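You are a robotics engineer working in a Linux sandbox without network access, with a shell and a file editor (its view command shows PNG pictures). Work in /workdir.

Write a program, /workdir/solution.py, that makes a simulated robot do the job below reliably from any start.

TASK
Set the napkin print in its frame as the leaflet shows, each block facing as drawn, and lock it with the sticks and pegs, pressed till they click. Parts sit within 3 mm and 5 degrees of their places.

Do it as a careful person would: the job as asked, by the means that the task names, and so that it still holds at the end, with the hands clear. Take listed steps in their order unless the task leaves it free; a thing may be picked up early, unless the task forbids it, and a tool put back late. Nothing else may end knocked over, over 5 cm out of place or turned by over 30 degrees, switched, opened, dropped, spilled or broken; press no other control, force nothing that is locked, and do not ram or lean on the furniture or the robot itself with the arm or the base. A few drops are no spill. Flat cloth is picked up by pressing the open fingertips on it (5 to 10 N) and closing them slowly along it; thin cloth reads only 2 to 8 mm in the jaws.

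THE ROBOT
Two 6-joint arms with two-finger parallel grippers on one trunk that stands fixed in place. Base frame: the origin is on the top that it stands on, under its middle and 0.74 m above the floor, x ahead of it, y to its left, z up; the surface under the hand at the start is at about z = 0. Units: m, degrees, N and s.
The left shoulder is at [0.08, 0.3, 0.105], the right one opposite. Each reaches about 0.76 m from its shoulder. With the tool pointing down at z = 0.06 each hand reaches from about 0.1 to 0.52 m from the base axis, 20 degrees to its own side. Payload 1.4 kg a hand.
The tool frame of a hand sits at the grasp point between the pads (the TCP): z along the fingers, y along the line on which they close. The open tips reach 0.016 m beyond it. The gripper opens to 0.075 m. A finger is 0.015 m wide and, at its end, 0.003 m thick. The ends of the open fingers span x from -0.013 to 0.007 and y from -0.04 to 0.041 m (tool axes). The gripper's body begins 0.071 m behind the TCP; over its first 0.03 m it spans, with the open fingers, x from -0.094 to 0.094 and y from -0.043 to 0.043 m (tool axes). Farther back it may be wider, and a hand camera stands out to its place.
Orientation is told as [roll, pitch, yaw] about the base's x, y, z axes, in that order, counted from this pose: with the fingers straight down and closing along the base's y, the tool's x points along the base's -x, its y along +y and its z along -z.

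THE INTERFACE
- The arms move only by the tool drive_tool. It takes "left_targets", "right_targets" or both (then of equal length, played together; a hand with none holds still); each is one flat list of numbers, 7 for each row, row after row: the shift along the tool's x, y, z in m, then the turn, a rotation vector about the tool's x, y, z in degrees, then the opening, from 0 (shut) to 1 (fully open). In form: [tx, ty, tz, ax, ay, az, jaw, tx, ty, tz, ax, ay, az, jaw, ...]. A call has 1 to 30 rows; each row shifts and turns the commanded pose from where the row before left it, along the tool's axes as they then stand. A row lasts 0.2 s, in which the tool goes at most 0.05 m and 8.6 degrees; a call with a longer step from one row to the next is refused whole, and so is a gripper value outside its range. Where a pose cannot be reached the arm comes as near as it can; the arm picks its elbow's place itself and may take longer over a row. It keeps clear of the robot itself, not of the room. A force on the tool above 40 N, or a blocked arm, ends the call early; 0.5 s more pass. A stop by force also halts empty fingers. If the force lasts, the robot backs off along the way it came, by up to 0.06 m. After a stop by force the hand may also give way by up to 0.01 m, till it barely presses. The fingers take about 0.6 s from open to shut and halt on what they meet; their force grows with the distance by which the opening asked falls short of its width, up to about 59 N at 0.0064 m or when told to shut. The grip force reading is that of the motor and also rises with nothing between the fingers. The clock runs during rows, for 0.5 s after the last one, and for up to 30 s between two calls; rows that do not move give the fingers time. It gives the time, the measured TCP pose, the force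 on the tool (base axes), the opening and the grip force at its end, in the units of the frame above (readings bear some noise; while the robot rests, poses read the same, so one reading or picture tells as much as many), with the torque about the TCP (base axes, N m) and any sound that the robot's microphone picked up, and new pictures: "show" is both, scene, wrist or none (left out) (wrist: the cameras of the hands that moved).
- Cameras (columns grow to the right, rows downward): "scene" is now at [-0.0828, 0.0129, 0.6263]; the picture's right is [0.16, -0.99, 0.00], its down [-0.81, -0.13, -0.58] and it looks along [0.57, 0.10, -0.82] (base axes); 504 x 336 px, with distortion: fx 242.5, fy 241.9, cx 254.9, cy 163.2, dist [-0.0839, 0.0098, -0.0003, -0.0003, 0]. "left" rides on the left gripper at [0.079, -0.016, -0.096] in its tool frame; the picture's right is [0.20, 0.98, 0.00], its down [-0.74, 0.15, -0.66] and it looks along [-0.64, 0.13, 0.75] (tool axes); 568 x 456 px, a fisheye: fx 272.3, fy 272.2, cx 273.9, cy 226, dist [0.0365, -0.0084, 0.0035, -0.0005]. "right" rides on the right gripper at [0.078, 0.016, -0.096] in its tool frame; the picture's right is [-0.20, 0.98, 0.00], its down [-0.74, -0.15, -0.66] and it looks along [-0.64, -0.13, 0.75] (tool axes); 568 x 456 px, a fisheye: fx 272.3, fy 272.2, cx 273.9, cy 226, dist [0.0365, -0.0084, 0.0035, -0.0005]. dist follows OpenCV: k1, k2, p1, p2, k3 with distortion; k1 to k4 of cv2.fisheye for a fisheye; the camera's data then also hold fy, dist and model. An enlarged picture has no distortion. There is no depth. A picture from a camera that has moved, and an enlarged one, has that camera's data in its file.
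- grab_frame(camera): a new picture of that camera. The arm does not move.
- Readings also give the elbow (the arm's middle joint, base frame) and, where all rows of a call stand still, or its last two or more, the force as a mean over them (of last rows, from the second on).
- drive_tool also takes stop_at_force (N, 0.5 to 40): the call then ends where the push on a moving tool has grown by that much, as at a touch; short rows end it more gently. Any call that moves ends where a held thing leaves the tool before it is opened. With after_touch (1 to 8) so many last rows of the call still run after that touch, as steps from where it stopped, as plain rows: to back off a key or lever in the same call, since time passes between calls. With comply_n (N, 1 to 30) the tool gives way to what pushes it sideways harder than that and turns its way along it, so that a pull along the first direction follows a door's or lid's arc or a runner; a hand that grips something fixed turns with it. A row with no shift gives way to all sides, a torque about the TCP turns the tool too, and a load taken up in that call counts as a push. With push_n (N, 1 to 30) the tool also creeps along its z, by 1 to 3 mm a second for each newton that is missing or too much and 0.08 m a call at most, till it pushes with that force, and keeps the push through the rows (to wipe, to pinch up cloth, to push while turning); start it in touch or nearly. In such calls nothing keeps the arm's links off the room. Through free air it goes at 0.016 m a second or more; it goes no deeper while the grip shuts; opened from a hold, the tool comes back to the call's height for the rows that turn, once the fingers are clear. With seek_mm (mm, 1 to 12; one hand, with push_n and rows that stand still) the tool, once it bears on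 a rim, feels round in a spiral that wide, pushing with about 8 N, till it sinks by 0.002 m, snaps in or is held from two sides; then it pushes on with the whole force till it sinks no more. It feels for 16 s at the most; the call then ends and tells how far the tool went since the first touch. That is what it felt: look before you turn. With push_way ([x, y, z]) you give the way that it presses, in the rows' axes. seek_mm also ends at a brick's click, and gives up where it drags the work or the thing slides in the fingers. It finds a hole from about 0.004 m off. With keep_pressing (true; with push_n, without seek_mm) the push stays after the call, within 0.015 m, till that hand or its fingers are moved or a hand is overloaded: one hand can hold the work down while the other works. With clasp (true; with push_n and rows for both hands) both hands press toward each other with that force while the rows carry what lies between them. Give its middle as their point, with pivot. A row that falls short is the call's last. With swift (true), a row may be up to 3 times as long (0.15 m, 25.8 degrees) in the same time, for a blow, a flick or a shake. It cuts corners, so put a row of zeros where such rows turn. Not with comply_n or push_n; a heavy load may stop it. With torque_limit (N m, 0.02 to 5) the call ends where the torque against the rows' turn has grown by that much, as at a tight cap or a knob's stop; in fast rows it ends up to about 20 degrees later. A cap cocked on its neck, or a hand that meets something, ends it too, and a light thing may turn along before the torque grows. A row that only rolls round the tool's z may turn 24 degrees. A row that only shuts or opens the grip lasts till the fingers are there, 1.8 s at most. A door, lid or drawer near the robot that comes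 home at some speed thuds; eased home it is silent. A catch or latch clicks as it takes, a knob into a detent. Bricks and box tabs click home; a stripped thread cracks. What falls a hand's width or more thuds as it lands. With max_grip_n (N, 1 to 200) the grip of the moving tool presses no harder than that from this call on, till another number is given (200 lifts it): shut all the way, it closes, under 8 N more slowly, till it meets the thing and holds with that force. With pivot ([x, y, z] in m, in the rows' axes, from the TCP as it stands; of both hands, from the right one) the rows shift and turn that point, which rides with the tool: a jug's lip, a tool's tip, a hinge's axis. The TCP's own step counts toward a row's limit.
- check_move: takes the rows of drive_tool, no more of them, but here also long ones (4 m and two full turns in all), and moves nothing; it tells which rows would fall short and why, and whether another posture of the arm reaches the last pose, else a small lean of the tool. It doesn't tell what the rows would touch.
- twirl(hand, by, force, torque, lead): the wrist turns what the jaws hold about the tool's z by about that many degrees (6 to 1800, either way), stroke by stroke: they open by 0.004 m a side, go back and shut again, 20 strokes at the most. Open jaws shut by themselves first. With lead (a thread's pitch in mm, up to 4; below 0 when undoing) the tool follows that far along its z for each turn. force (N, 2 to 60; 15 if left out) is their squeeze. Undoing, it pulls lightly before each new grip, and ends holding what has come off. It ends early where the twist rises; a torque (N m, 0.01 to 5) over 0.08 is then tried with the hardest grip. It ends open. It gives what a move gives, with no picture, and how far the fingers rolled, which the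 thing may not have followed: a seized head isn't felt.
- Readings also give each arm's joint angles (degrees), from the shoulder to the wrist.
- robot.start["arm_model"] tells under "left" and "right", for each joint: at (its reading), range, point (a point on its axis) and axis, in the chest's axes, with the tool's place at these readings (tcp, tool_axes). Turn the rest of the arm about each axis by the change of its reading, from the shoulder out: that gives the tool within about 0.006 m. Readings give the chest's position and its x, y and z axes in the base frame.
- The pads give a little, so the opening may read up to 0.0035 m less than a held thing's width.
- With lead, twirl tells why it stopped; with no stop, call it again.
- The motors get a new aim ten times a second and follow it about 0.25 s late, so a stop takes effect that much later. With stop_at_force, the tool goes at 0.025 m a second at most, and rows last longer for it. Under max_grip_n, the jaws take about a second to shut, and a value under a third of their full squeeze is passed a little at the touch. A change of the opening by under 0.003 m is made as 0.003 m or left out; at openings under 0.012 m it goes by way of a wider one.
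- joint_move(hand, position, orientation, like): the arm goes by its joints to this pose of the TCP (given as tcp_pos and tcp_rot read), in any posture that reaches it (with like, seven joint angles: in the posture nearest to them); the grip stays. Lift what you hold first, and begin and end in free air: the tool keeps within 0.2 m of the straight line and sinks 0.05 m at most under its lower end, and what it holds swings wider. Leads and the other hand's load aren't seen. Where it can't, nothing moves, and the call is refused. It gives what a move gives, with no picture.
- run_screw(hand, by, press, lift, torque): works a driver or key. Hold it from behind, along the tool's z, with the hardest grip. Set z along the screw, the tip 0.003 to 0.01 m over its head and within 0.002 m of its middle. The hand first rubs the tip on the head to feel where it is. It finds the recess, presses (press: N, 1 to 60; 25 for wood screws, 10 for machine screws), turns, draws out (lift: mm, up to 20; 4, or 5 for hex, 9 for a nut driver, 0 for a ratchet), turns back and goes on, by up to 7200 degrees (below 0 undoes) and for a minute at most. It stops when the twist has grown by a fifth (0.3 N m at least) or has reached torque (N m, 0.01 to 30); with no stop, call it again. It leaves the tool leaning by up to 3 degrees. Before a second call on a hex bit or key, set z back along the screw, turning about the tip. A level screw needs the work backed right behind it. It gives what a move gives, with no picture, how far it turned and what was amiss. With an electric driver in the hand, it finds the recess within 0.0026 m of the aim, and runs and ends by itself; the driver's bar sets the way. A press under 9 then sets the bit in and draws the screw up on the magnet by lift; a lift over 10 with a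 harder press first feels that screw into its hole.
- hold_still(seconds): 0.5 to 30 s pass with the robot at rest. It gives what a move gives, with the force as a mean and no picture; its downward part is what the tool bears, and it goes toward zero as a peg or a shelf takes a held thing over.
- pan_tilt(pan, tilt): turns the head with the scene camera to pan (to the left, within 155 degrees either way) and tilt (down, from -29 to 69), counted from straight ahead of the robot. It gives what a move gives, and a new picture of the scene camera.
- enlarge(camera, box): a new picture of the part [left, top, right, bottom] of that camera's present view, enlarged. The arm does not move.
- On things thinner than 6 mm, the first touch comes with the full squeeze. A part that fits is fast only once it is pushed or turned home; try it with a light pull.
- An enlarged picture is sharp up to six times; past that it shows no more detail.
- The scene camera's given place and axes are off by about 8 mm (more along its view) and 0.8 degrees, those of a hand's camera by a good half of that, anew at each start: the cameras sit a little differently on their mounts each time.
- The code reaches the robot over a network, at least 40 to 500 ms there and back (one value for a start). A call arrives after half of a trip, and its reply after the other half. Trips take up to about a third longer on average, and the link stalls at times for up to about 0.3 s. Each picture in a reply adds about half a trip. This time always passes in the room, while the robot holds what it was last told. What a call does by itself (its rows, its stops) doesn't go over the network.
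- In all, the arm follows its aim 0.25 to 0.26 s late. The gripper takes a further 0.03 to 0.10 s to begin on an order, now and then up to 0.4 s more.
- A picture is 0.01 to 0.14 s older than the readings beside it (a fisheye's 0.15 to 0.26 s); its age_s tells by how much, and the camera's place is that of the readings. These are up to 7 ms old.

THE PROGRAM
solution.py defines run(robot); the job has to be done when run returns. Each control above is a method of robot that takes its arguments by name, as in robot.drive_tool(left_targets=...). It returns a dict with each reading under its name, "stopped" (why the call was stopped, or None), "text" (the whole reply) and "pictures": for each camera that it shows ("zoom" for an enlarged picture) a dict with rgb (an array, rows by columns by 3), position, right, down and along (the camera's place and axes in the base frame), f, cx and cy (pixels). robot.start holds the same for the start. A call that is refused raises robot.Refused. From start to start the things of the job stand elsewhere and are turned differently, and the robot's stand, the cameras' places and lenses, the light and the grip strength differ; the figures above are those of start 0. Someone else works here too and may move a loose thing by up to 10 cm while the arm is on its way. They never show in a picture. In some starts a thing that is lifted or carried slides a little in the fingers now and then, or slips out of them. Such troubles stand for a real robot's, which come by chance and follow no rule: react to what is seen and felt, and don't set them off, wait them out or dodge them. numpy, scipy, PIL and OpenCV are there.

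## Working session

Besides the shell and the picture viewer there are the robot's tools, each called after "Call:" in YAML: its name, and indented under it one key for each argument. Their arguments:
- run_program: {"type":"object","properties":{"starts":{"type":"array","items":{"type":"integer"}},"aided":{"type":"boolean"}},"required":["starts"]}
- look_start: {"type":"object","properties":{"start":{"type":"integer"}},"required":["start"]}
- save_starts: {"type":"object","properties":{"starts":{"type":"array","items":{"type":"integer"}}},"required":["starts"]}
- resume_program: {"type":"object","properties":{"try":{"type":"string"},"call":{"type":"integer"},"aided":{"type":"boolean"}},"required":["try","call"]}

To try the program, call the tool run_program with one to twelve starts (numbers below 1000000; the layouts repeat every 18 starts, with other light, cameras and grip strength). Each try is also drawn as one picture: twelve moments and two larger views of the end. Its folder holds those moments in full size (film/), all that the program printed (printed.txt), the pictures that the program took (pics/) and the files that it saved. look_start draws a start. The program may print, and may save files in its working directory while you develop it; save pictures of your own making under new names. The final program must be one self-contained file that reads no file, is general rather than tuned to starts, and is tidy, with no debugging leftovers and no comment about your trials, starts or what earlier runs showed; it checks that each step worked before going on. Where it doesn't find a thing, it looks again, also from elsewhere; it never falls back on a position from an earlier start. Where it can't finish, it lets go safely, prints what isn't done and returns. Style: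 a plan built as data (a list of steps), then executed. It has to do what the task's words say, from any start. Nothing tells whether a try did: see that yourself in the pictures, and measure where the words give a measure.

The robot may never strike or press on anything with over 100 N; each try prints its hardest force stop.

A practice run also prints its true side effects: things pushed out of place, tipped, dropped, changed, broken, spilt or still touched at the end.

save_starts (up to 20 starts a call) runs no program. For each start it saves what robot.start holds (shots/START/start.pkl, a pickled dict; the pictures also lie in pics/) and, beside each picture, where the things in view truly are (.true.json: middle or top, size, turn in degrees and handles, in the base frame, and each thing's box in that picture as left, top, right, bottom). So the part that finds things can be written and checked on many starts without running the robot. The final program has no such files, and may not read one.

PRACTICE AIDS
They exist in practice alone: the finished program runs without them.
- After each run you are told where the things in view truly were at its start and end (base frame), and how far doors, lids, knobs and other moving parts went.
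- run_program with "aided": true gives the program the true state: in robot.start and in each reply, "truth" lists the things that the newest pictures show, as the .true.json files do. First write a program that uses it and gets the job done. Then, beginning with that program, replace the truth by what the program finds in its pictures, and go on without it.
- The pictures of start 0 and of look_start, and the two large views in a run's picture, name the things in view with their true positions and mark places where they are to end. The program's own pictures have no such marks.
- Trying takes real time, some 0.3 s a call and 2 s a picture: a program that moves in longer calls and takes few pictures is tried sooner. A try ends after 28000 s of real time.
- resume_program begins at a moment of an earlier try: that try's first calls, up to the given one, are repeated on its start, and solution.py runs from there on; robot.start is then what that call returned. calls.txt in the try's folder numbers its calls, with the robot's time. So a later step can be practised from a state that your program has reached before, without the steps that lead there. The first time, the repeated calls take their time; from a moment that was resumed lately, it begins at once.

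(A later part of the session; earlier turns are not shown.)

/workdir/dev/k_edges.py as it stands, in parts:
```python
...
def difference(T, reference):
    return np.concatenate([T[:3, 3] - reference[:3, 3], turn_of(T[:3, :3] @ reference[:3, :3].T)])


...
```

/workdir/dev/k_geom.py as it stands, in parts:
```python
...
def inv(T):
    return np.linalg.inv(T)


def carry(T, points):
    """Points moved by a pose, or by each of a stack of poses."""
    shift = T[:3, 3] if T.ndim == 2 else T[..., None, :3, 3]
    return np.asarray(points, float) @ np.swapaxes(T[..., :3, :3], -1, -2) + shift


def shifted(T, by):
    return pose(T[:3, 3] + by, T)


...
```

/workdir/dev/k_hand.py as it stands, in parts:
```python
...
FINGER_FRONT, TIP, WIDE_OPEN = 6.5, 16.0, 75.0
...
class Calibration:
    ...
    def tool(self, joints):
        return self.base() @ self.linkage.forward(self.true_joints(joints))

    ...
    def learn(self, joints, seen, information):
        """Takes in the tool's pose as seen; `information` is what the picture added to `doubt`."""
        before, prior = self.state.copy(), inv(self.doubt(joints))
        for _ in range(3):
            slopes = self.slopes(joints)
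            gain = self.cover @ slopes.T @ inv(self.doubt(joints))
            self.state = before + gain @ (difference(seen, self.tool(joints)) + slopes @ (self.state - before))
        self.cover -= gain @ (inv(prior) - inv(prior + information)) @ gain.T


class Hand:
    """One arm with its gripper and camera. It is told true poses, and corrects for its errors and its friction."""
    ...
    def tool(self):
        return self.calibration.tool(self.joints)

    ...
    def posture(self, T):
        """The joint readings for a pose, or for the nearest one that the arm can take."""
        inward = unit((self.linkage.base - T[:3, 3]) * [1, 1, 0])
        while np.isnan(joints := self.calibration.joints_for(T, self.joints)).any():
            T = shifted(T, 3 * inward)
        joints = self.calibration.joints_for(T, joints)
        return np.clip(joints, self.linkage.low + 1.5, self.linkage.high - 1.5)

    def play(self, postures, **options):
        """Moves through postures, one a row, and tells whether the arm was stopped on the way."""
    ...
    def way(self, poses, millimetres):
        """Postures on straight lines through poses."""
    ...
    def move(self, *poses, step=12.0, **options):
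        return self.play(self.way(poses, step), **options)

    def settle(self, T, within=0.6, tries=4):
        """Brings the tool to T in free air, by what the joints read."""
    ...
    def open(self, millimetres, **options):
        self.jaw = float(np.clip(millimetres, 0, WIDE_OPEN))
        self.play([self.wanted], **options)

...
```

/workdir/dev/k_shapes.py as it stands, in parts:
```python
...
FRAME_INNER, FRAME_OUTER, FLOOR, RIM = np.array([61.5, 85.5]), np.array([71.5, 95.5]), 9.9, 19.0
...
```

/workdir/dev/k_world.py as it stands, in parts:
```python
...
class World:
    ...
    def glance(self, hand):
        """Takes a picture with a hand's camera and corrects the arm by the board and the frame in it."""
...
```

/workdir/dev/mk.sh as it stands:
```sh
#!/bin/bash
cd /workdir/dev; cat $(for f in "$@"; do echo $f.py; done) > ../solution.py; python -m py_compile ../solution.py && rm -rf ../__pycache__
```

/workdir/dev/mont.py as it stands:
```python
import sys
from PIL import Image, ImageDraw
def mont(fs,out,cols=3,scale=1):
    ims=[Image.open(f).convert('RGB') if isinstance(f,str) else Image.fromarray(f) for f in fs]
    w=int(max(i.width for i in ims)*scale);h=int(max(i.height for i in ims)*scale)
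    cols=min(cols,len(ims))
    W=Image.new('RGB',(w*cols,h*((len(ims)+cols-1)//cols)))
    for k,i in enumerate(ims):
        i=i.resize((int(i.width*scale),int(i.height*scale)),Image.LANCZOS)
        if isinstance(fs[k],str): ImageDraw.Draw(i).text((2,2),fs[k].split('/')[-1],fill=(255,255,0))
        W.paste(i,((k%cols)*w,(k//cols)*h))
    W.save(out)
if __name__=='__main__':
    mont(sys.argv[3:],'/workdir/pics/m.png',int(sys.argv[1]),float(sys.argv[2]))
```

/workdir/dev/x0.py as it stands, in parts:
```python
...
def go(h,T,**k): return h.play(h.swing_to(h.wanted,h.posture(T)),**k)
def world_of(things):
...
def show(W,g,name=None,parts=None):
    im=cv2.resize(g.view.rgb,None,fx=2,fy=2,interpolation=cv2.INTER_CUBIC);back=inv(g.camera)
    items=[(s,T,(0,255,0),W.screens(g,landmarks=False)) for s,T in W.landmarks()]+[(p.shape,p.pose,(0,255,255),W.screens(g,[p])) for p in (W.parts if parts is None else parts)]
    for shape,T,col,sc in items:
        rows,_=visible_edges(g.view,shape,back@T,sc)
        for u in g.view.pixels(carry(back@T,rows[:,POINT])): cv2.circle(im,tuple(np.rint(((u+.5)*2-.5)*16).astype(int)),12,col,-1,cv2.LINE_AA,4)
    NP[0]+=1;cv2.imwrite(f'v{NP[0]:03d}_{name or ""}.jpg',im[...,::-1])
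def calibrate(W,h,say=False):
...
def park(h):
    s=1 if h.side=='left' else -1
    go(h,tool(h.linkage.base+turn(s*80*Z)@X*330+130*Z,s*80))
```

Call:
run_program:
  starts: [0]
  aided: true

```text
start 0: the program ran to its end; ended at 136 s after 127 calls; force stops 0; side effects: none; picture: runs/008_start0/film.png
truly, at the start (base frame, m): corner block middle [0.203, 0.23, 0.021], turned -169.0 degrees; corner block middle [0.235, 0.28, 0.021], turned -90.0 degrees; corner block middle [0.294, 0.399, 0.021], turned -79.0 degrees; corner block middle [0.267, -0.129, 0.021], turned 76.0 degrees; long border block middle [0.43, 0.232, 0.021], turned 97.0 degrees; long border block middle [0.309, 0.296, 0.021], turned 103.0 degrees; short border block middle [0.244, -0.08, 0.021], turned -157.0 degrees; short border block middle [0.326, 0.215, 0.021], turned 23.0 degrees; flower block middle [0.309, -0.34, 0.021], turned -45.0 degrees; long locking stick middle [0.41, 0.05, 0.018], turned -90.0 degrees; short locking stick middle [0.437, -0.186, 0.018], turned -150.0 degrees; taper peg middle [0.42, -0.334, 0.017], turned 149.0 degrees; taper peg middle [0.445, -0.081, 0.017], turned -103.0 degrees; printing parts board middle [0.325, 0.05, 0.011], turned -90.0 degrees; printing frame middle [0.29, 0.05, 0.019], turned -90.0 degrees; dress form middle [0.61, 0.52, 0.03], turned 80.0 degrees
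truly, at the end (base frame, m): corner block middle [0.203, 0.23, 0.021], turned -169.0 degrees; corner block middle [0.235, 0.28, 0.021], turned -90.0 degrees; corner block middle [0.267, -0.129, 0.021], turned 76.0 degrees; long border block middle [0.43, 0.232, 0.021], turned 97.0 degrees; long border block middle [0.309, 0.296, 0.021], turned 103.0 degrees; short border block middle [0.244, -0.08, 0.021], turned -157.0 degrees; short border block middle [0.326, 0.215, 0.021], turned 23.0 degrees; flower block middle [0.309, -0.34, 0.021], turned -45.0 degrees; long locking stick middle [0.41, 0.05, 0.018], turned -90.0 degrees; short locking stick middle [0.437, -0.186, 0.018], turned -150.0 degrees; taper peg middle [0.42, -0.334, 0.017], turned 149.0 degrees; taper peg middle [0.445, -0.081, 0.017], turned -103.0 degrees; printing frame middle [0.29, 0.05, 0.019], turned -90.0 degrees; printing parts board middle [0.325, 0.05, 0.011], turned -90.0 degrees; printing leaflet middle [0.634, 0.025, 0.133], turned -97.0 degrees
1   0.24  0.04 -0.09  0.05] e2 [-1.06  0.64 -0.4 ] 0.0 vis [ 0.2  -0.31  0.22] play [ 0.09 -0.13 -0.05  0.11 -0.08  0.02] lead [-1.  1. -1.  1. -1. -1.]
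12 e1 [ 1.17 -1.59 -0.26] dq [ 0.06  0.28 -0.4  -0.01  0.03  0.39] e2 [-0.09 -0.49 -0.59] 5.0 vis [-0.09  0.11  0.32] play [ 0.06 -0.09 -0.03  0.08  0.   -0.08] lead [ 1. -1.  1. -1. -1.  1.]
13 e1 [-1.1  -0.13 -1.18] dq [ 0.03 -0.21  0.49 -0.38 -0.16  0.36] e2 [-2.   -0.43 -0.48] 4.9 vis [1.16 0.82 0.25] play [-0.18 -0.05 -0.05  0.02  0.05 -0.01] lead [ 1.  1. -1.  1. -1. -1.]
14 e1 [-0.47 -0.03 -0.49] dq [ 0.04  0.39 -0.36  0.44 -0.07 -0.28] e2 [ 0.84  1.02 -0.2 ] 4.8 vis [-1.42 -0.65  0.44] play [ 0.07 -0.09 -0.01  0.15 -0.07  0.05] lead [-1.  1.  1. -1.  1. -1.]
15 e1 [ 0.82  2.16 -1.41] dq [-0.3  -0.11  0.41 -0.21 -0.03 -0.62] e2 [-0.65  0.31 -0.93] 4.8 vis [0.41 1.64 0.63] play [-0.22 -0.11  0.    0.18 -0.02 -0.03] lead [ 1. -1.  1. -1. -1. -1.]
16 e1 [-0.1  -0.06 -0.77] dq [-0.08  0.07  0.    0.08 -0.13 -0.18] e2 [-0.38 -0.54 -0.78] 4.7 vis [-0.24 -0.43  0.1 ] play [-0.02 -0.03 -0.01  0.05 -0.04 -0.  ] lead [-1.  1. -1. -1. -1.  1.]
17 e1 [-0.45 -0.75 -0.66] dq [ 0.07 -0.08  0.22 -0.28 -0.1   0.19] e2 [-0.42 -0.28 -0.33] 4.8 vis [-0.09  0.44  0.4 ] play [-0.07 -0.08  0.01  0.1  -0.04  0.03] lead [ 1.  1. -1. -1.  1.  1.]
18 e1 [ 0.31 -0.89 -0.27] dq [ 0.12  0.06 -0.08 -0.1   0.16  0.24] e2 [ 0.13  0.08 -0.01] 3.8 vis [-0.2  -0.47  0.2 ] play [ 0.06 -0.04 -0.03  0.06 -0.04 -0.09] lead [-1.  1. -1.  1. -1.  1.]
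19 e1 [-1.82  0.43 -0.27] dq [ 0.08 -0.01  0.1   0.26 -0.13  0.13] e2 [ 0.72 -0.02 -0.17] 4.9 vis [0.05 0.36 0.27] play [-0.04 -0.04 -0.02  0.09 -0.03  0.06] lead [ 1.  1.  1. -1.  1.  1.]
20 e1 [ 0.06  0.46 -0.98] dq [-0.07 -0.01  0.23 -0.21  0.    0.05] e2 [ 0.5  -0.81  0.3 ] 4.9 vis [0.29 0.21 0.25] play [-0.11 -0.05 -0.02  0.04 -0.05  0.09] lead [ 1.  1. -1. -1.  1. -1.]
21 e1 [ 0.87 -0.91  0.37] dq [ 0.06  0.27 -0.48  0.23  0.08 -0.01] e2 [ 1.11 -0.1  -0.1 ] 4.7 vis [-0.85 -0.39  0.08] play [ 0.07 -0.05  0.02  0.08 -0.07 -0.05] lead [-1.  1. -1. -1. -1. -1.]
22 e1 [ 0.33 -0.17 -0.54] dq [ 0.08 -0.18  0.31 -0.41  0.1  -0.14] e2 [ 0.06  0.27 -0.47] 4.9 vis [0.15 0.94 0.31] play [-0.09 -0.06  0.01  0.14 -0.01  0.02] lead [-1. -1.  1. -1. -1. -1.]
23 e1 [-0.48 -0.25 -1.12] dq [-0.01  0.12  0.11 -0.07 -0.18 -0.09] e2 [ 0.54 -1.41 -0.61] 4.9 vis [0.1  0.3  0.01] play [-0.13 -0.04  0.02  0.08 -0.09  0.02] lead [ 1.  1. -1. -1.  1.  1.]
dict_keys(['stopped', 'text', 'taken', 'truth', 'pictures'])
```

```bash
cd /workdir; head -26 runs/008_start0/printed.txt; ls runs/008_start0; python dev/mont.py 3 .55 runs/008_start0/v00*.jpg
```

```text
fingers 0.8930099453477713
solution.py:890: RuntimeWarning: invalid value encountered in sqrt
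  print('cal',round(g.match,2),difference(h.tool,t0),np.sqrt(np.diag(h.calibration.doubt(h.joints))))
cal 0.85 [-4.22 -7.22  3.36 -0.99 -2.41 -1.17] [ nan 1.96 5.07 0.83  nan 0.11]
cal 0.87 [-0.02  0.57 -1.85 -0.25 -0.38  0.02] [ nan 1.11 1.14 0.18 0.2  0.07]
cal 0.82 [-0.13  0.61 -0.43 -0.06  0.62  0.55] [0.13  nan  nan 0.05 0.11 0.13]
cal 0.84 [-2.9   2.02 -6.42  0.09  1.79  0.52] [0.68 0.32 1.1  0.18 0.1  0.1 ]
cal 0.86 [ 0.14 -1.34  0.32 -0.44 -0.31  0.32] [0.26 0.23 0.24 0.12 0.12 0.12]
cal 0.85 [-0.16  0.36 -0.71  0.02  0.07 -0.1 ] [0.23 0.25 0.28 0.12 0.13 0.12]
[[  0.71  -1.28  -0.39  -3.31   0.51  -0.97]
 [  0.     0.13   0.26   0.34   0.19   0.05]
 [ -0.01   0.04   0.04   0.01  -0.01  -0.08]
 [-11.06   1.04   5.58   0.84  -0.02   0.42]]
0 e1 [-0.15 -0.3  -0.94] dq [ 0.04 -0.26  0.52 -0.6  -0.01  0.09] e2 [-0.15 -0.3  -0.94] 0.0 vis [0.04 0.41 1.57] play [-0.13 -0.14 -0.05  0.13 -0.08  0.07] lead [ 1.  1. -1.  1.  1. -1.]
1 e1 [ 0.24 -0.11 -1.06] dq [-0.01  0.06  0.11 -0.18 -0.02 -0.12] e2 [ 0.24 -0.11 -1.06] 0.0 vis [-0.5   0.46  0.03] play [-0.14 -0.11 -0.01  0.2  -0.09  0.08] lead [ 1.  1.  1. -1.  1. -1.]
2 e1 [ 0.6   0.45 -1.23] dq [-0.09  0.2   0.02 -0.07  0.08 -0.08] e2 [ 0.6   0.45 -1.23] 0.0 vis [-1.05 -1.24  0.21] play [ 0.12 -0.13 -0.03  0.19 -0.13  0.07] lead [-1. -1.  1. -1.  1. -1.]
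3 e1 [ 0.68 -0.14 -0.38] dq [ 0.02  0.24 -0.28  0.14  0.03 -0.05] e2 [ 0.68 -0.14 -0.38] 0.0 vis [1.44 0.82 0.04] play [-0.17 -0.06 -0.08  0.14 -0.08  0.  ] lead [ 1. -1.  1. -1.  1.  1.]
4 e1 [-0.24  0.19 -1.47] dq [-0.13  0.12  0.17 -0.14 -0.17  0.03] e2 [-0.24  0.19 -1.47] 0.0 vis [-0.58 -0.64  0.27] play [ 0.04 -0.08 -0.07  0.13 -0.06 -0.05] lead [-1.  1.  1. -1. -1. -1.]
5 e1 [-0.29 -0.15 -0.97] dq [ 0.02  0.04  0.13 -0.14 -0.11 -0.09] e2 [-0.29 -0.15 -0.97] 0.0 vis [-0.19 -0.34  0.26] play [ 0.08 -0.1  -0.05  0.1  -0.06  0.02] lead [-1.  1. -1.  1. -1. -1.]
6 e1 [ 0.76 -0.01  0.13] dq [-0.15 -0.08 -0.   -0.13 -0.23 -0.13] e2 [ 0.76 -0.01  0.13] 0.0 vis [-0.59  0.72 -0.19] play [ 0.02 -0.08  0.03  0.19 -0.05  0.  ] lead [-1. -1.  1. -1. -1. -1.]
7 e1 [ 0.05 -0.74 -0.59] dq [ 0.02 -0.08  0.19 -0.28 -0.17 -0.02] e2 [ 0.05 -0.74 -0.59] 0.0 vis [1.12 0.41 0.31] play [-0.15 -0.06 -0.04  0.1  -0.03  0.05] lead [ 1.  1. -1.  1. -1.  1.]
8 e1 [-0.2  -0.37 -0.9 ] dq [-0.05 -0.09  0.28 -0.34 -0.17  0.16] e2 [-0.2  -0.37 -0.9 ] 0.0 vis [-0.24  0.35  0.11] play [-0.15 -0.07 -0.01  0.15 -0.02  0.01] lead [ 1. -1.  1. -1. -1.  1.]
9 e1 [-0.51 -0.38 -0.81] dq [-0.02  0.09  0.05 -0.02 -0.13  0.05] e2 [-0.51 -0.38 -0.81] 0.0 vis [ 0.51 -0.28  0.19] play [-0.12 -0.06 -0.06  0.06 -0.03  0.  ] lead [ 1. -1.  1.  1. -1.  1.]
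10 e1 [ 0.12 -0.29 -0.25] dq [-0.11  0.06 -0.04 -0.03 -0.19  0.01] e2 [ 0.12 -0.29 -0.25] 0.0 vis [-1.25 -0.49  0.4 ] play [ 0.1  -0.12 -0.02  0.16 -0.05  0.05] lead [-1.  1. -1. -1. -1. -1.]
11 e1 [-1.06  0.64 -0.4 ] dq [ 0.01 -0.1   0.24  0.04 -0.09  0.05] e2 [-1.06  0.64 -0.4 ] 0.0 vis [ 0.2  -0.31  0.22] play [ 0.09 -0.13 -0.05  0.11 -0.08  0.02] lead [-1.  1. -1.  1. -1. -1.]
12 e1 [ 1.17 -1.59 -0.26] dq [ 0.06  0.28 -0.4  -0.01  0.03  0.39] e2 [-0.09 -0.49 -0.59] 5.0 vis [-0.09  0.11  0.32] play [ 0.06 -0.09 -0.03  0.08  0.   -0.08] lead [ 1. -1.  1. -1. -1.  1.]
calls.txt
film
film.png
pics
printed.txt
solution.py
v001_.jpg
v002_.jpg
v003_.jpg
v004_.jpg
v005_.jpg
v006_.jpg
```

View /workdir/pics/m.png

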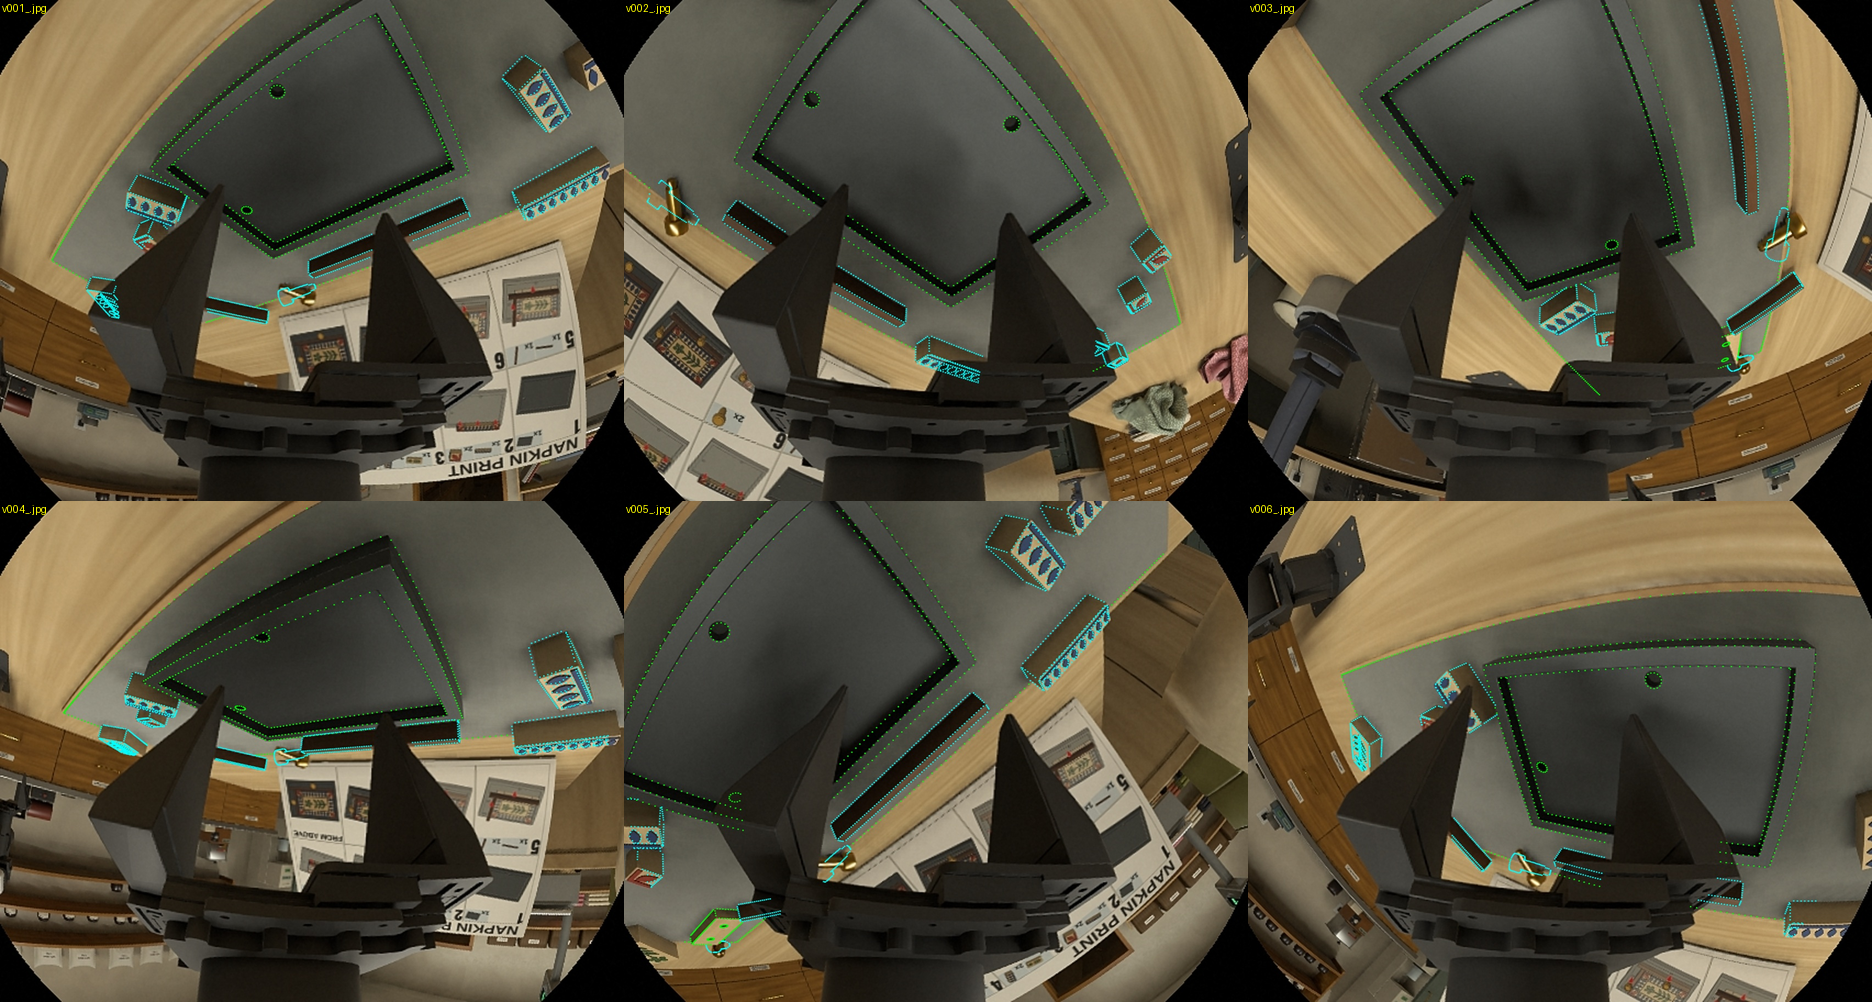

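```bash
cd /workdir; python - <<'E'
s=open('/workdir/dev/k_hand.py').read()
s=s.replace('''        before, prior = self.state.copy(), inv(self.doubt(joints))
        for _ in range(3):
            slopes = self.slopes(joints)
            gain = self.cover @ slopes.T @ inv(self.doubt(joints))
            self.state = before + gain @ (difference(seen, self.tool(joints)) + slopes @ (self.state - before))
        self.cover -= gain @ (inv(prior) - inv(prior + information)) @ gain.T
''','''        before = self.state.copy()
        for _ in range(3):
            slopes, doubt = self.slopes(joints), self.doubt(joints)
            gain = self.cover @ slopes.T @ inv(doubt)
            self.state = before + gain @ (difference(seen, self.tool(joints)) + slopes @ (self.state - before))
        self.cover -= gain @ (doubt - inv(inv(doubt) + information)) @ gain.T
        self.cover = (self.cover + self.cover.T) / 2
''')
open('/workdir/dev/k_hand.py','w').write(s)
E
cat > dev/e5.py <<'E'
def run(robot):
    W=world_of(robot.start['truth']);L,R=Hand(robot,'left'),Hand(robot,'right')
    park(R);calibrate(W,L);h=L
    rng=np.random.default_rng(0)
    T0=tool(W.frame[:3,3]*[1,1,0]+[0,40,70],-40);go(h,T0);LOG=[]
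    ST=Hand.STICTION.copy()
    for mode,(amps,hold) in enumerate([([],1),([.8,-.68,.56,-.44,.32,-.2,.1],1),([.8,-.68,.56,-.44,.32,-.2,.1],2),([1.2,-1.05,.9,-.75,.6,-.45,.3,-.15],1),([.7,-.6,.5,-.4,.3,-.2],3)]):
        E=[];Q=[];V=[]
        for k in range(9):
            T=shifted(T0,rng.normal(0,1,3)*[8,2,1][k%3]);h.STICTION=ST*0;q=h.posture(T)
            h.play(h.way([T],5)+[q+a*np.array([.55,1,1,1,.7,.8]) for a in amps for _ in range(hold)]+[q])
            E.append(h.tool[:3,3]-T[:3,3]);Q.append(h.joints-h.wanted)
            if mode in(2,3): t0=h.tool;g=W.glance(h);V.append(difference(h.tool,t0)[:3])
        print(mode,'err',np.mean(E,0),np.std(E,0),'q',np.mean(Q,0),np.std(Q,0),'vis',np.std(V,0) if V else '')
    # compliance: press closed tips on the frame floor and push the frame
    h.STICTION=ST;h.open(0);F=W.frame
    T=tool(carry(F,[20,40,FLOOR+16+6]),-40);h.move(shifted(T,30*Z));h.settle(T);g=W.glance(h);h.settle(T)
    for d in (2,4,5,6,7,8,10,14,20,30):
        h.move(shifted(T,-d*Z),step=4);print(d,'tip',carry(inv(F)@h.tool,TIP*Z)-FLOOR*Z,h.force,h.joints-h.wanted,end=' ')
        if d in(8,14,30):
            import copy as cp;c=cp.deepcopy(h.calibration);g=W.glance(h);print('seen',carry(inv(F)@g.camera@inv(h.mount),TIP*Z)-FLOOR*Z,end='');h.calibration=c
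        print()
    h.move(shifted(T,10*Z));T=tool(carry(F,[52,40,FLOOR+16+4]),-90);h.move(shifted(T,20*Z));h.settle(T)
    for d in (5,10,20,40,60,80):
        h.move(shifted(T,d*X),step=6);print(d,'tip',carry(inv(F)@h.tool,TIP*Z)-FLOOR*Z,h.force,h.joints-h.wanted)
    h.move(T);h.move(shifted(T,60*Z));show(W,W.glance(h))
E
dev/mk.sh k_geom k_kin k_view k_edges k_shapes k_hand k_world x0 e5
```

```text
(no output)
```

Call:
run_program:
  starts: [0,13]
  aided: true

```text
start 0: the program ran to its end; ended at 242 s after 124 calls; force stops 0; side effects: none; picture: runs/009_start0/film.png
truly, at the start (base frame, m): corner block middle [0.203, 0.23, 0.021], turned -169.0 degrees; corner block middle [0.235, 0.28, 0.021], turned -90.0 degrees; corner block middle [0.294, 0.399, 0.021], turned -79.0 degrees; corner block middle [0.267, -0.129, 0.021], turned 76.0 degrees; long border block middle [0.43, 0.232, 0.021], turned 97.0 degrees; long border block middle [0.309, 0.296, 0.021], turned 103.0 degrees; short border block middle [0.244, -0.08, 0.021], turned -157.0 degrees; short border block middle [0.326, 0.215, 0.021], turned 23.0 degrees; flower block middle [0.309, -0.34, 0.021], turned -45.0 degrees; long locking stick middle [0.41, 0.05, 0.018], turned -90.0 degrees; short locking stick middle [0.437, -0.186, 0.018], turned -150.0 degrees; taper peg middle [0.42, -0.334, 0.017], turned 149.0 degrees; taper peg middle [0.445, -0.081, 0.017], turned -103.0 degrees; printing parts board middle [0.325, 0.05, 0.011], turned -90.0 degrees; printing frame middle [0.29, 0.05, 0.019], turned -90.0 degrees; dress form middle [0.61, 0.52, 0.03], turned 80.0 degrees
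truly, at the end (base frame, m): corner block middle [0.203, 0.23, 0.021], turned -169.0 degrees; corner block middle [0.235, 0.28, 0.021], turned -90.0 degrees; corner block middle [0.267, -0.129, 0.021], turned 75.0 degrees; long border block middle [0.43, 0.232, 0.021], turned 97.0 degrees; long border block middle [0.309, 0.296, 0.021], turned 102.0 degrees; short border block middle [0.244, -0.08, 0.021], turned -157.0 degrees; short border block middle [0.326, 0.215, 0.021], turned 23.0 degrees; flower block middle [0.309, -0.34, 0.021], turned -45.0 degrees; long locking stick middle [0.41, 0.05, 0.018], turned -90.0 degrees; short locking stick middle [0.438, -0.186, 0.018], turned -150.0 degrees; taper peg middle [0.42, -0.334, 0.017], turned 149.0 degrees; taper peg middle [0.445, -0.081, 0.017], turned -103.0 degrees; printing parts board middle [0.325, 0.05, 0.011], turned -90.0 degrees; printing frame middle [0.29, 0.05, 0.019], turned -90.0 degrees; printing leaflet middle [0.634, 0.025, 0.133], turned -97.0 degrees
.12]
cal 0.81 [ 1.8   0.18 -1.16  0.07  0.32  0.43] [0.25 0.24 0.24 0.12 0.13 0.12]
cal 0.84 [-1.71  1.85 -0.51  0.31  0.66  0.15] [0.25 0.24 0.32 0.13 0.14 0.12]
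cal 0.87 [-0.15 -1.8  -0.4  -0.41 -0.23  0.08] [0.24 0.22 0.24 0.11 0.12 0.12]
cal 0.84 [-0.6   0.17 -1.44  0.2   0.01 -0.16] [0.23 0.25 0.28 0.12 0.13 0.12]
[[ 0.53 -0.89 -1.11 -2.18  0.27 -0.87]
 [ 0.    0.13  0.19  0.44  0.13  0.03]
 [ 0.09  0.09  0.08 -0.04  0.07 -0.05]
 [-9.97  1.63  1.05  0.61 -0.52  0.24]]
0 err [ 0.04 -0.19 -0.6 ] [1.07 0.53 0.85] q [-0.05  0.23 -0.15  0.11 -0.17 -0.07] [0.15 0.26 0.27 0.19 0.03 0.18] vis 
1 err [-0.08  0.   -1.01] [0.38 0.41 0.39] q [-0.01  0.15  0.05 -0.06 -0.05 -0.03] [0.08 0.11 0.09 0.09 0.06 0.1 ] vis 
2 err [-0.03  0.41 -1.23] [0.61 0.45 0.27] q [-0.05  0.01  0.24 -0.21 -0.05 -0.18] [0.11 0.1  0.08 0.1  0.08 0.08] vis [0.41 0.34 0.19]
3 err [ 0.27  0.22 -1.61] [0.25 0.37 0.41] q [-0.07  0.07  0.25 -0.29 -0.11 -0.21] [0.06 0.07 0.05 0.07 0.07 0.08] vis [0.3  0.61 0.2 ]
4 err [ 0.07  0.08 -1.98] [0.39 0.35 0.5 ] q [-0.03  0.12  0.3  -0.36 -0.06 -0.14] [0.05 0.09 0.13 0.13 0.06 0.1 ] vis 
2 tip [21.29 40.86  4.46] [ 1.2 -1.   1.2] [-0.1  -0.13  0.05 -0.13  0.22 -0.27] 
4 tip [20.98 40.64  3.08] [-0.2 -0.3  0.1] [-0.05 -0.19 -0.01 -0.01  0.22 -0.22] 
5 tip [20.89 40.83  1.9 ] [-0.3 -0.5  0.1] [-0.06 -0.22  0.08 -0.07  0.22 -0.23] 
6 tip [20.79 40.39  1.62] [-3.4  1.7  0.3] [ 0.01 -0.32  0.04 -0.03  0.22 -0.26] 
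7 tip [20.74 40.9   1.21] [-6.1  3.9  0.1] [-0.1  -0.24 -0.18  0.31  0.13 -0.28] 
8 tip [21.04 40.57  1.13] [-1.1  0.4  3.4] [-0.09 -0.3  -0.33  0.42  0.13 -0.28] seen [20.48 39.84  1.17]
10 tip [20.93 40.45  1.14] [-1.3  0.4  3. ] [-0.07 -0.43 -0.62  0.83  0.13 -0.26] 
14 tip [21.02 40.44  1.05] [-0.4 -0.2  5.5] [-0.09 -0.66 -1.2   1.64  0.13 -0.28] seen [20.49 39.83  1.17]
20 tip [20.63 40.1   0.78] [ 3.  -2.6  9.8] [-0.02 -1.16 -1.84  2.68  0.13 -0.22] 
30 tip [20.43 40.    0.63] [ 3.4 -2.4 14.3] [-0.01 -2.39 -2.46  4.02  0.13 -0.21] seen [20.45 39.83  1.18]
5 tip [57.2  41.22  3.  ] [-6.   4.8 -2.4] [-0.23  0.29 -0.18  0.21 -0.09  0.24]
10 tip [58.14 40.59  3.04] [-3.2  0.8 -0.2] [ 0.11  0.28 -0.13  0.77 -0.33  0.57]
20 tip [58.82 40.68  3.21] [-5.1  0.6  0.7] [ 0.46  0.09  0.2   2.09 -1.38  0.79]
40 tip [59.12 40.49  3.4 ] [-8.9  1.8 -0.1] [ 0.99  0.29  0.24  5.56 -3.97  1.02]
60 tip [59.53 40.54  3.78] [-5.6 -5.7  1.2] [ 1.49  0.3   0.82  8.58 -6.21  1.51]
80 tip [60.03 40.49  3.49] [-22.9   3.3  -1.2] [ 2.16  0.9   1.02 12.   -7.85  2.12]

start 13: the program ran to its end; ended at 263 s after 119 calls; force stops 0; side effects: none; picture: runs/009_start13/film.png
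truly, at the start (base frame, m): corner block middle [0.209, 0.205, 0.021], turned 30.0 degrees; corner block middle [0.313, 0.373, 0.021], turned -162.0 degrees; corner block middle [0.245, 0.361, 0.021], turned 113.0 degrees; corner block middle [0.3, 0.16, 0.021], turned 180.0 degrees; long border block middle [0.397, 0.187, 0.021], turned -4.0 degrees; long border block middle [0.3, 0.27, 0.021], turned -90.0 degrees; short border block middle [0.331, -0.143, 0.021], turned 134.0 degrees; short border block middle [0.43, -0.164, 0.021], turned 119.0 degrees; flower block middle [0.254, -0.332, 0.021], turned -111.0 degrees; long locking stick middle [0.42, 0.062, 0.018], turned 81.0 degrees; short locking stick middle [0.455, -0.269, 0.018], turned 81.0 degrees; taper peg middle [0.329, -0.309, 0.017], turned -129.0 degrees; taper peg middle [0.501, -0.467, 0.008], turned -172.0 degrees; printing parts board middle [0.325, 0.0, 0.011], turned -90.0 degrees; dress form middle [0.61, 0.47, 0.03], turned 80.0 degrees; printing frame middle [0.29, 0.0, 0.019], turned -90.0 degrees
truly, at the end (base frame, m): corner block middle [0.209, 0.205, 0.021], turned 30.0 degrees; corner block middle [0.3, 0.16, 0.021], turned 180.0 degrees; long border block middle [0.397, 0.187, 0.021], turned -4.0 degrees; long border block middle [0.3, 0.27, 0.021], turned -90.0 degrees; short border block middle [0.331, -0.143, 0.021], turned 134.0 degrees; short border block middle [0.43, -0.164, 0.021], turned 119.0 degrees; flower block middle [0.254, -0.332, 0.021], turned -111.0 degrees; long locking stick middle [0.42, 0.062, 0.018], turned 81.0 degrees; short locking stick middle [0.455, -0.269, 0.018], turned 81.0 degrees; taper peg middle [0.329, -0.309, 0.017], turned -129.0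 degrees; taper peg middle [0.501, -0.467, 0.008], turned -172.0 degrees; printing parts board middle [0.325, 0.0, 0.011], turned -90.0 degrees; printing frame middle [0.29, 0.0, 0.019], turned -90.0 degrees; printing leaflet middle [0.643, -0.009, 0.133], turned -83.0 degrees
0.14 0.12]
cal 0.87 [ 2.16  0.67 -1.89  0.27  0.34  0.29] [0.25 0.24 0.24 0.11 0.13 0.12]
cal 0.61 [ 4.89 -2.72 -5.69  0.26  0.96  0.31] [0.25 0.26 0.32 0.13 0.14 0.12]
cal 0.84 [ 0.18 -1.01 -1.31 -0.32 -0.1   0.13] [0.28 0.22 0.25 0.11 0.13 0.12]
cal 0.83 [-1.89  1.32  0.22  0.42  0.13  0.02] [0.23 0.26 0.28 0.13 0.14 0.12]
[[ 0.78  0.42  0.45  2.26 -0.13  3.35]
 [ 0.   -0.23 -0.44 -0.28  0.14  0.  ]
 [ 0.1  -0.12  0.11  0.24  0.1   0.12]
 [ 3.84  4.53 -9.6   1.12 -0.34  0.62]]
0 err [ 0.65  0.62 -0.34] [0.92 0.65 0.96] q [-0.22  0.11 -0.06  0.06 -0.18  0.01] [0.16 0.23 0.25 0.19 0.11 0.21] vis 
1 err [0.85 0.88 0.12] [0.5  0.45 0.4 ] q [-0.23  0.05 -0.07  0.1  -0.09 -0.05] [0.05 0.07 0.12 0.11 0.05 0.08] vis 
2 err [1.03 0.76 0.12] [0.33 0.41 0.47] q [-0.22  0.2  -0.28  0.26 -0.01  0.03] [0.05 0.09 0.13 0.1  0.08 0.08] vis [0.31 0.25 0.35]
3 err [1.01 0.   0.65] [0.47 0.38 0.56] q [-0.15  0.15 -0.37  0.26 -0.01  0.12] [0.05 0.11 0.19 0.16 0.04 0.1 ] vis [0.29 0.33 0.44]
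4 err [ 1.09 -0.39  1.13] [0.47 0.55 0.34] q [-0.12  0.18 -0.51  0.31 -0.01  0.2 ] [0.07 0.07 0.08 0.1  0.08 0.1 ] vis 
2 tip [19.89 41.24  2.14] [-4.4  4.5 -1.9] [-0.15 -0.05  0.53 -0.4  -0.09 -0.06] 
4 tip [19.46 40.03  1.37] [ 1.  -0.6  2.7] [ 0.08 -0.17  0.4  -0.34  0.02 -0.03] 
5 tip [19.46 40.02  1.51] [ 1.3 -1.3  2.1] [ 0.08 -0.23  0.22 -0.1   0.02 -0.03] 
6 tip [19.46 40.02  1.54] [ 1.2 -2.2  2.7] [ 0.08 -0.28  0.05  0.11  0.03 -0.03] 
7 tip [19.56 40.02  1.48] [ 1.8 -2.5  2.7] [ 0.06 -0.3  -0.12  0.31  0.03 -0.05] 
8 tip [19.49 40.46  1.33] [-5.1  5.3  1.3] [-0.04 -0.55  0.05  0.27 -0.06  0.05] seen [19.45 40.93  1.07]
10 tip [19.3  39.74  1.45] [ 0.9 -1.   4.5] [ 0.07 -0.67 -0.29  0.62 -0.06 -0.04] 
14 tip [19.44 39.91  1.18] [ 2.4 -2.3  6.9] [ 0.02 -0.96 -0.7   1.24 -0.05  0.02] seen [19.44 40.92  1.  ]
20 tip [19.65 39.81  0.83] [ 2.1 -2.3  9.4] [ 0.01 -1.21 -1.62  2.41 -0.05 -0.1 ] 
30 tip [19.56 39.7   0.44] [ 3.8 -2.8 14.4] [ 0.01 -2.19 -2.4   3.78 -0.03 -0.09] seen [19.46 40.91  1.  ]
5 tip [56.28 40.62  3.27] [-2.5  2.1 -0.4] [ 0.04 -0.01  0.21  0.02 -0.03 -0.37]
10 tip [58.81 41.53  3.63] [-5.6  2.9 -1.8] [ 0.14  0.02  0.13  0.61 -0.14 -0.17]
20 tip [59.46 41.58  3.96] [-6.7  2.8 -1.2] [ 0.57 -0.18  0.39  1.79 -1.2   0.33]
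40 tip [59.   42.67  4.98] [-8.3  0.9  0.4] [ 1.31 -0.38  0.8   4.82 -3.56  1.02]
60 tip [59.05 43.39  5.85] [-12.1   1.4   0.7] [ 2.04 -0.38  1.23  7.84 -5.66  1.61]
80 tip [58.61 44.06  7.17] [-21.4   6.3  -0.4] [ 2.62  0.05  1.25 11.45 -7.95  2.01]
```

```bash
cd /workdir; cat runs/009_start0/printed.txt;  cat runs/009_start13/printed.txt
```

```text
fingers 0.8923303527404592
cal 0.85 [-4.04 -6.81  3.17 -0.96 -2.49 -1.21] [0.27 0.28 0.34 0.14 0.16 0.12]
cal 0.87 [-0.23  0.18 -1.75 -0.21 -0.14  0.01] [0.25 0.24 0.25 0.13 0.14 0.12]
cal 0.81 [ 1.8   0.18 -1.16  0.07  0.32  0.43] [0.25 0.24 0.24 0.12 0.13 0.12]
cal 0.84 [-1.71  1.85 -0.51  0.31  0.66  0.15] [0.25 0.24 0.32 0.13 0.14 0.12]
cal 0.87 [-0.15 -1.8  -0.4  -0.41 -0.23  0.08] [0.24 0.22 0.24 0.11 0.12 0.12]
cal 0.84 [-0.6   0.17 -1.44  0.2   0.01 -0.16] [0.23 0.25 0.28 0.12 0.13 0.12]
[[ 0.53 -0.89 -1.11 -2.18  0.27 -0.87]
 [ 0.    0.13  0.19  0.44  0.13  0.03]
 [ 0.09  0.09  0.08 -0.04  0.07 -0.05]
 [-9.97  1.63  1.05  0.61 -0.52  0.24]]
0 err [ 0.04 -0.19 -0.6 ] [1.07 0.53 0.85] q [-0.05  0.23 -0.15  0.11 -0.17 -0.07] [0.15 0.26 0.27 0.19 0.03 0.18] vis 
1 err [-0.08  0.   -1.01] [0.38 0.41 0.39] q [-0.01  0.15  0.05 -0.06 -0.05 -0.03] [0.08 0.11 0.09 0.09 0.06 0.1 ] vis 
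2 err [-0.03  0.41 -1.23] [0.61 0.45 0.27] q [-0.05  0.01  0.24 -0.21 -0.05 -0.18] [0.11 0.1  0.08 0.1  0.08 0.08] vis [0.41 0.34 0.19]
3 err [ 0.27  0.22 -1.61] [0.25 0.37 0.41] q [-0.07  0.07  0.25 -0.29 -0.11 -0.21] [0.06 0.07 0.05 0.07 0.07 0.08] vis [0.3  0.61 0.2 ]
4 err [ 0.07  0.08 -1.98] [0.39 0.35 0.5 ] q [-0.03  0.12  0.3  -0.36 -0.06 -0.14] [0.05 0.09 0.13 0.13 0.06 0.1 ] vis 
2 tip [21.29 40.86  4.46] [ 1.2 -1.   1.2] [-0.1  -0.13  0.05 -0.13  0.22 -0.27] 
4 tip [20.98 40.64  3.08] [-0.2 -0.3  0.1] [-0.05 -0.19 -0.01 -0.01  0.22 -0.22] 
5 tip [20.89 40.83  1.9 ] [-0.3 -0.5  0.1] [-0.06 -0.22  0.08 -0.07  0.22 -0.23] 
6 tip [20.79 40.39  1.62] [-3.4  1.7  0.3] [ 0.01 -0.32  0.04 -0.03  0.22 -0.26] 
7 tip [20.74 40.9   1.21] [-6.1  3.9  0.1] [-0.1  -0.24 -0.18  0.31  0.13 -0.28] 
8 tip [21.04 40.57  1.13] [-1.1  0.4  3.4] [-0.09 -0.3  -0.33  0.42  0.13 -0.28] seen [20.48 39.84  1.17]
10 tip [20.93 40.45  1.14] [-1.3  0.4  3. ] [-0.07 -0.43 -0.62  0.83  0.13 -0.26] 
14 tip [21.02 40.44  1.05] [-0.4 -0.2  5.5] [-0.09 -0.66 -1.2   1.64  0.13 -0.28] seen [20.49 39.83  1.17]
20 tip [20.63 40.1   0.78] [ 3.  -2.6  9.8] [-0.02 -1.16 -1.84  2.68  0.13 -0.22] 
30 tip [20.43 40.    0.63] [ 3.4 -2.4 14.3] [-0.01 -2.39 -2.46  4.02  0.13 -0.21] seen [20.45 39.83  1.18]
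5 tip [57.2  41.22  3.  ] [-6.   4.8 -2.4] [-0.23  0.29 -0.18  0.21 -0.09  0.24]
10 tip [58.14 40.59  3.04] [-3.2  0.8 -0.2] [ 0.11  0.28 -0.13  0.77 -0.33  0.57]
20 tip [58.82 40.68  3.21] [-5.1  0.6  0.7] [ 0.46  0.09  0.2   2.09 -1.38  0.79]
40 tip [59.12 40.49  3.4 ] [-8.9  1.8 -0.1] [ 0.99  0.29  0.24  5.56 -3.97  1.02]
60 tip [59.53 40.54  3.78] [-5.6 -5.7  1.2] [ 1.49  0.3   0.82  8.58 -6.21  1.51]
80 tip [60.03 40.49  3.49] [-22.9   3.3  -1.2] [ 2.16  0.9   1.02 12.   -7.85  2.12]
fingers 0.874818084600566
cal 0.84 [-3.25  3.05  0.6   0.32 -0.03  2.84] [0.27 0.36 0.36 0.15 0.16 0.12]
cal 0.85 [ 1.29 -0.98 -1.39  0.16 -0.3   0.28] [0.25 0.24 0.25 0.12 0.14 0.12]
cal 0.87 [ 2.16  0.67 -1.89  0.27  0.34  0.29] [0.25 0.24 0.24 0.11 0.13 0.12]
cal 0.61 [ 4.89 -2.72 -5.69  0.26  0.96  0.31] [0.25 0.26 0.32 0.13 0.14 0.12]
cal 0.84 [ 0.18 -1.01 -1.31 -0.32 -0.1   0.13] [0.28 0.22 0.25 0.11 0.13 0.12]
cal 0.83 [-1.89  1.32  0.22  0.42  0.13  0.02] [0.23 0.26 0.28 0.13 0.14 0.12]
[[ 0.78  0.42  0.45  2.26 -0.13  3.35]
 [ 0.   -0.23 -0.44 -0.28  0.14  0.  ]
 [ 0.1  -0.12  0.11  0.24  0.1   0.12]
 [ 3.84  4.53 -9.6   1.12 -0.34  0.62]]
0 err [ 0.65  0.62 -0.34] [0.92 0.65 0.96] q [-0.22  0.11 -0.06  0.06 -0.18  0.01] [0.16 0.23 0.25 0.19 0.11 0.21] vis 
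1 err [0.85 0.88 0.12] [0.5  0.45 0.4 ] q [-0.23  0.05 -0.07  0.1  -0.09 -0.05] [0.05 0.07 0.12 0.11 0.05 0.08] vis 
2 err [1.03 0.76 0.12] [0.33 0.41 0.47] q [-0.22  0.2  -0.28  0.26 -0.01  0.03] [0.05 0.09 0.13 0.1  0.08 0.08] vis [0.31 0.25 0.35]
3 err [1.01 0.   0.65] [0.47 0.38 0.56] q [-0.15  0.15 -0.37  0.26 -0.01  0.12] [0.05 0.11 0.19 0.16 0.04 0.1 ] vis [0.29 0.33 0.44]
4 err [ 1.09 -0.39  1.13] [0.47 0.55 0.34] q [-0.12  0.18 -0.51  0.31 -0.01  0.2 ] [0.07 0.07 0.08 0.1  0.08 0.1 ] vis 
2 tip [19.89 41.24  2.14] [-4.4  4.5 -1.9] [-0.15 -0.05  0.53 -0.4  -0.09 -0.06] 
4 tip [19.46 40.03  1.37] [ 1.  -0.6  2.7] [ 0.08 -0.17  0.4  -0.34  0.02 -0.03] 
5 tip [19.46 40.02  1.51] [ 1.3 -1.3  2.1] [ 0.08 -0.23  0.22 -0.1   0.02 -0.03] 
6 tip [19.46 40.02  1.54] [ 1.2 -2.2  2.7] [ 0.08 -0.28  0.05  0.11  0.03 -0.03] 
7 tip [19.56 40.02  1.48] [ 1.8 -2.5  2.7] [ 0.06 -0.3  -0.12  0.31  0.03 -0.05] 
8 tip [19.49 40.46  1.33] [-5.1  5.3  1.3] [-0.04 -0.55  0.05  0.27 -0.06  0.05] seen [19.45 40.93  1.07]
10 tip [19.3  39.74  1.45] [ 0.9 -1.   4.5] [ 0.07 -0.67 -0.29  0.62 -0.06 -0.04] 
14 tip [19.44 39.91  1.18] [ 2.4 -2.3  6.9] [ 0.02 -0.96 -0.7   1.24 -0.05  0.02] seen [19.44 40.92  1.  ]
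20 tip [19.65 39.81  0.83] [ 2.1 -2.3  9.4] [ 0.01 -1.21 -1.62  2.41 -0.05 -0.1 ] 
30 tip [19.56 39.7   0.44] [ 3.8 -2.8 14.4] [ 0.01 -2.19 -2.4   3.78 -0.03 -0.09] seen [19.46 40.91  1.  ]
5 tip [56.28 40.62  3.27] [-2.5  2.1 -0.4] [ 0.04 -0.01  0.21  0.02 -0.03 -0.37]
10 tip [58.81 41.53  3.63] [-5.6  2.9 -1.8] [ 0.14  0.02  0.13  0.61 -0.14 -0.17]
20 tip [59.46 41.58  3.96] [-6.7  2.8 -1.2] [ 0.57 -0.18  0.39  1.79 -1.2   0.33]
40 tip [59.   42.67  4.98] [-8.3  0.9  0.4] [ 1.31 -0.38  0.8   4.82 -3.56  1.02]
60 tip [59.05 43.39  5.85] [-12.1   1.4   0.7] [ 2.04 -0.38  1.23  7.84 -5.66  1.61]
80 tip [58.61 44.06  7.17] [-21.4   6.3  -0.4] [ 2.62  0.05  1.25 11.45 -7.95  2.01]
```

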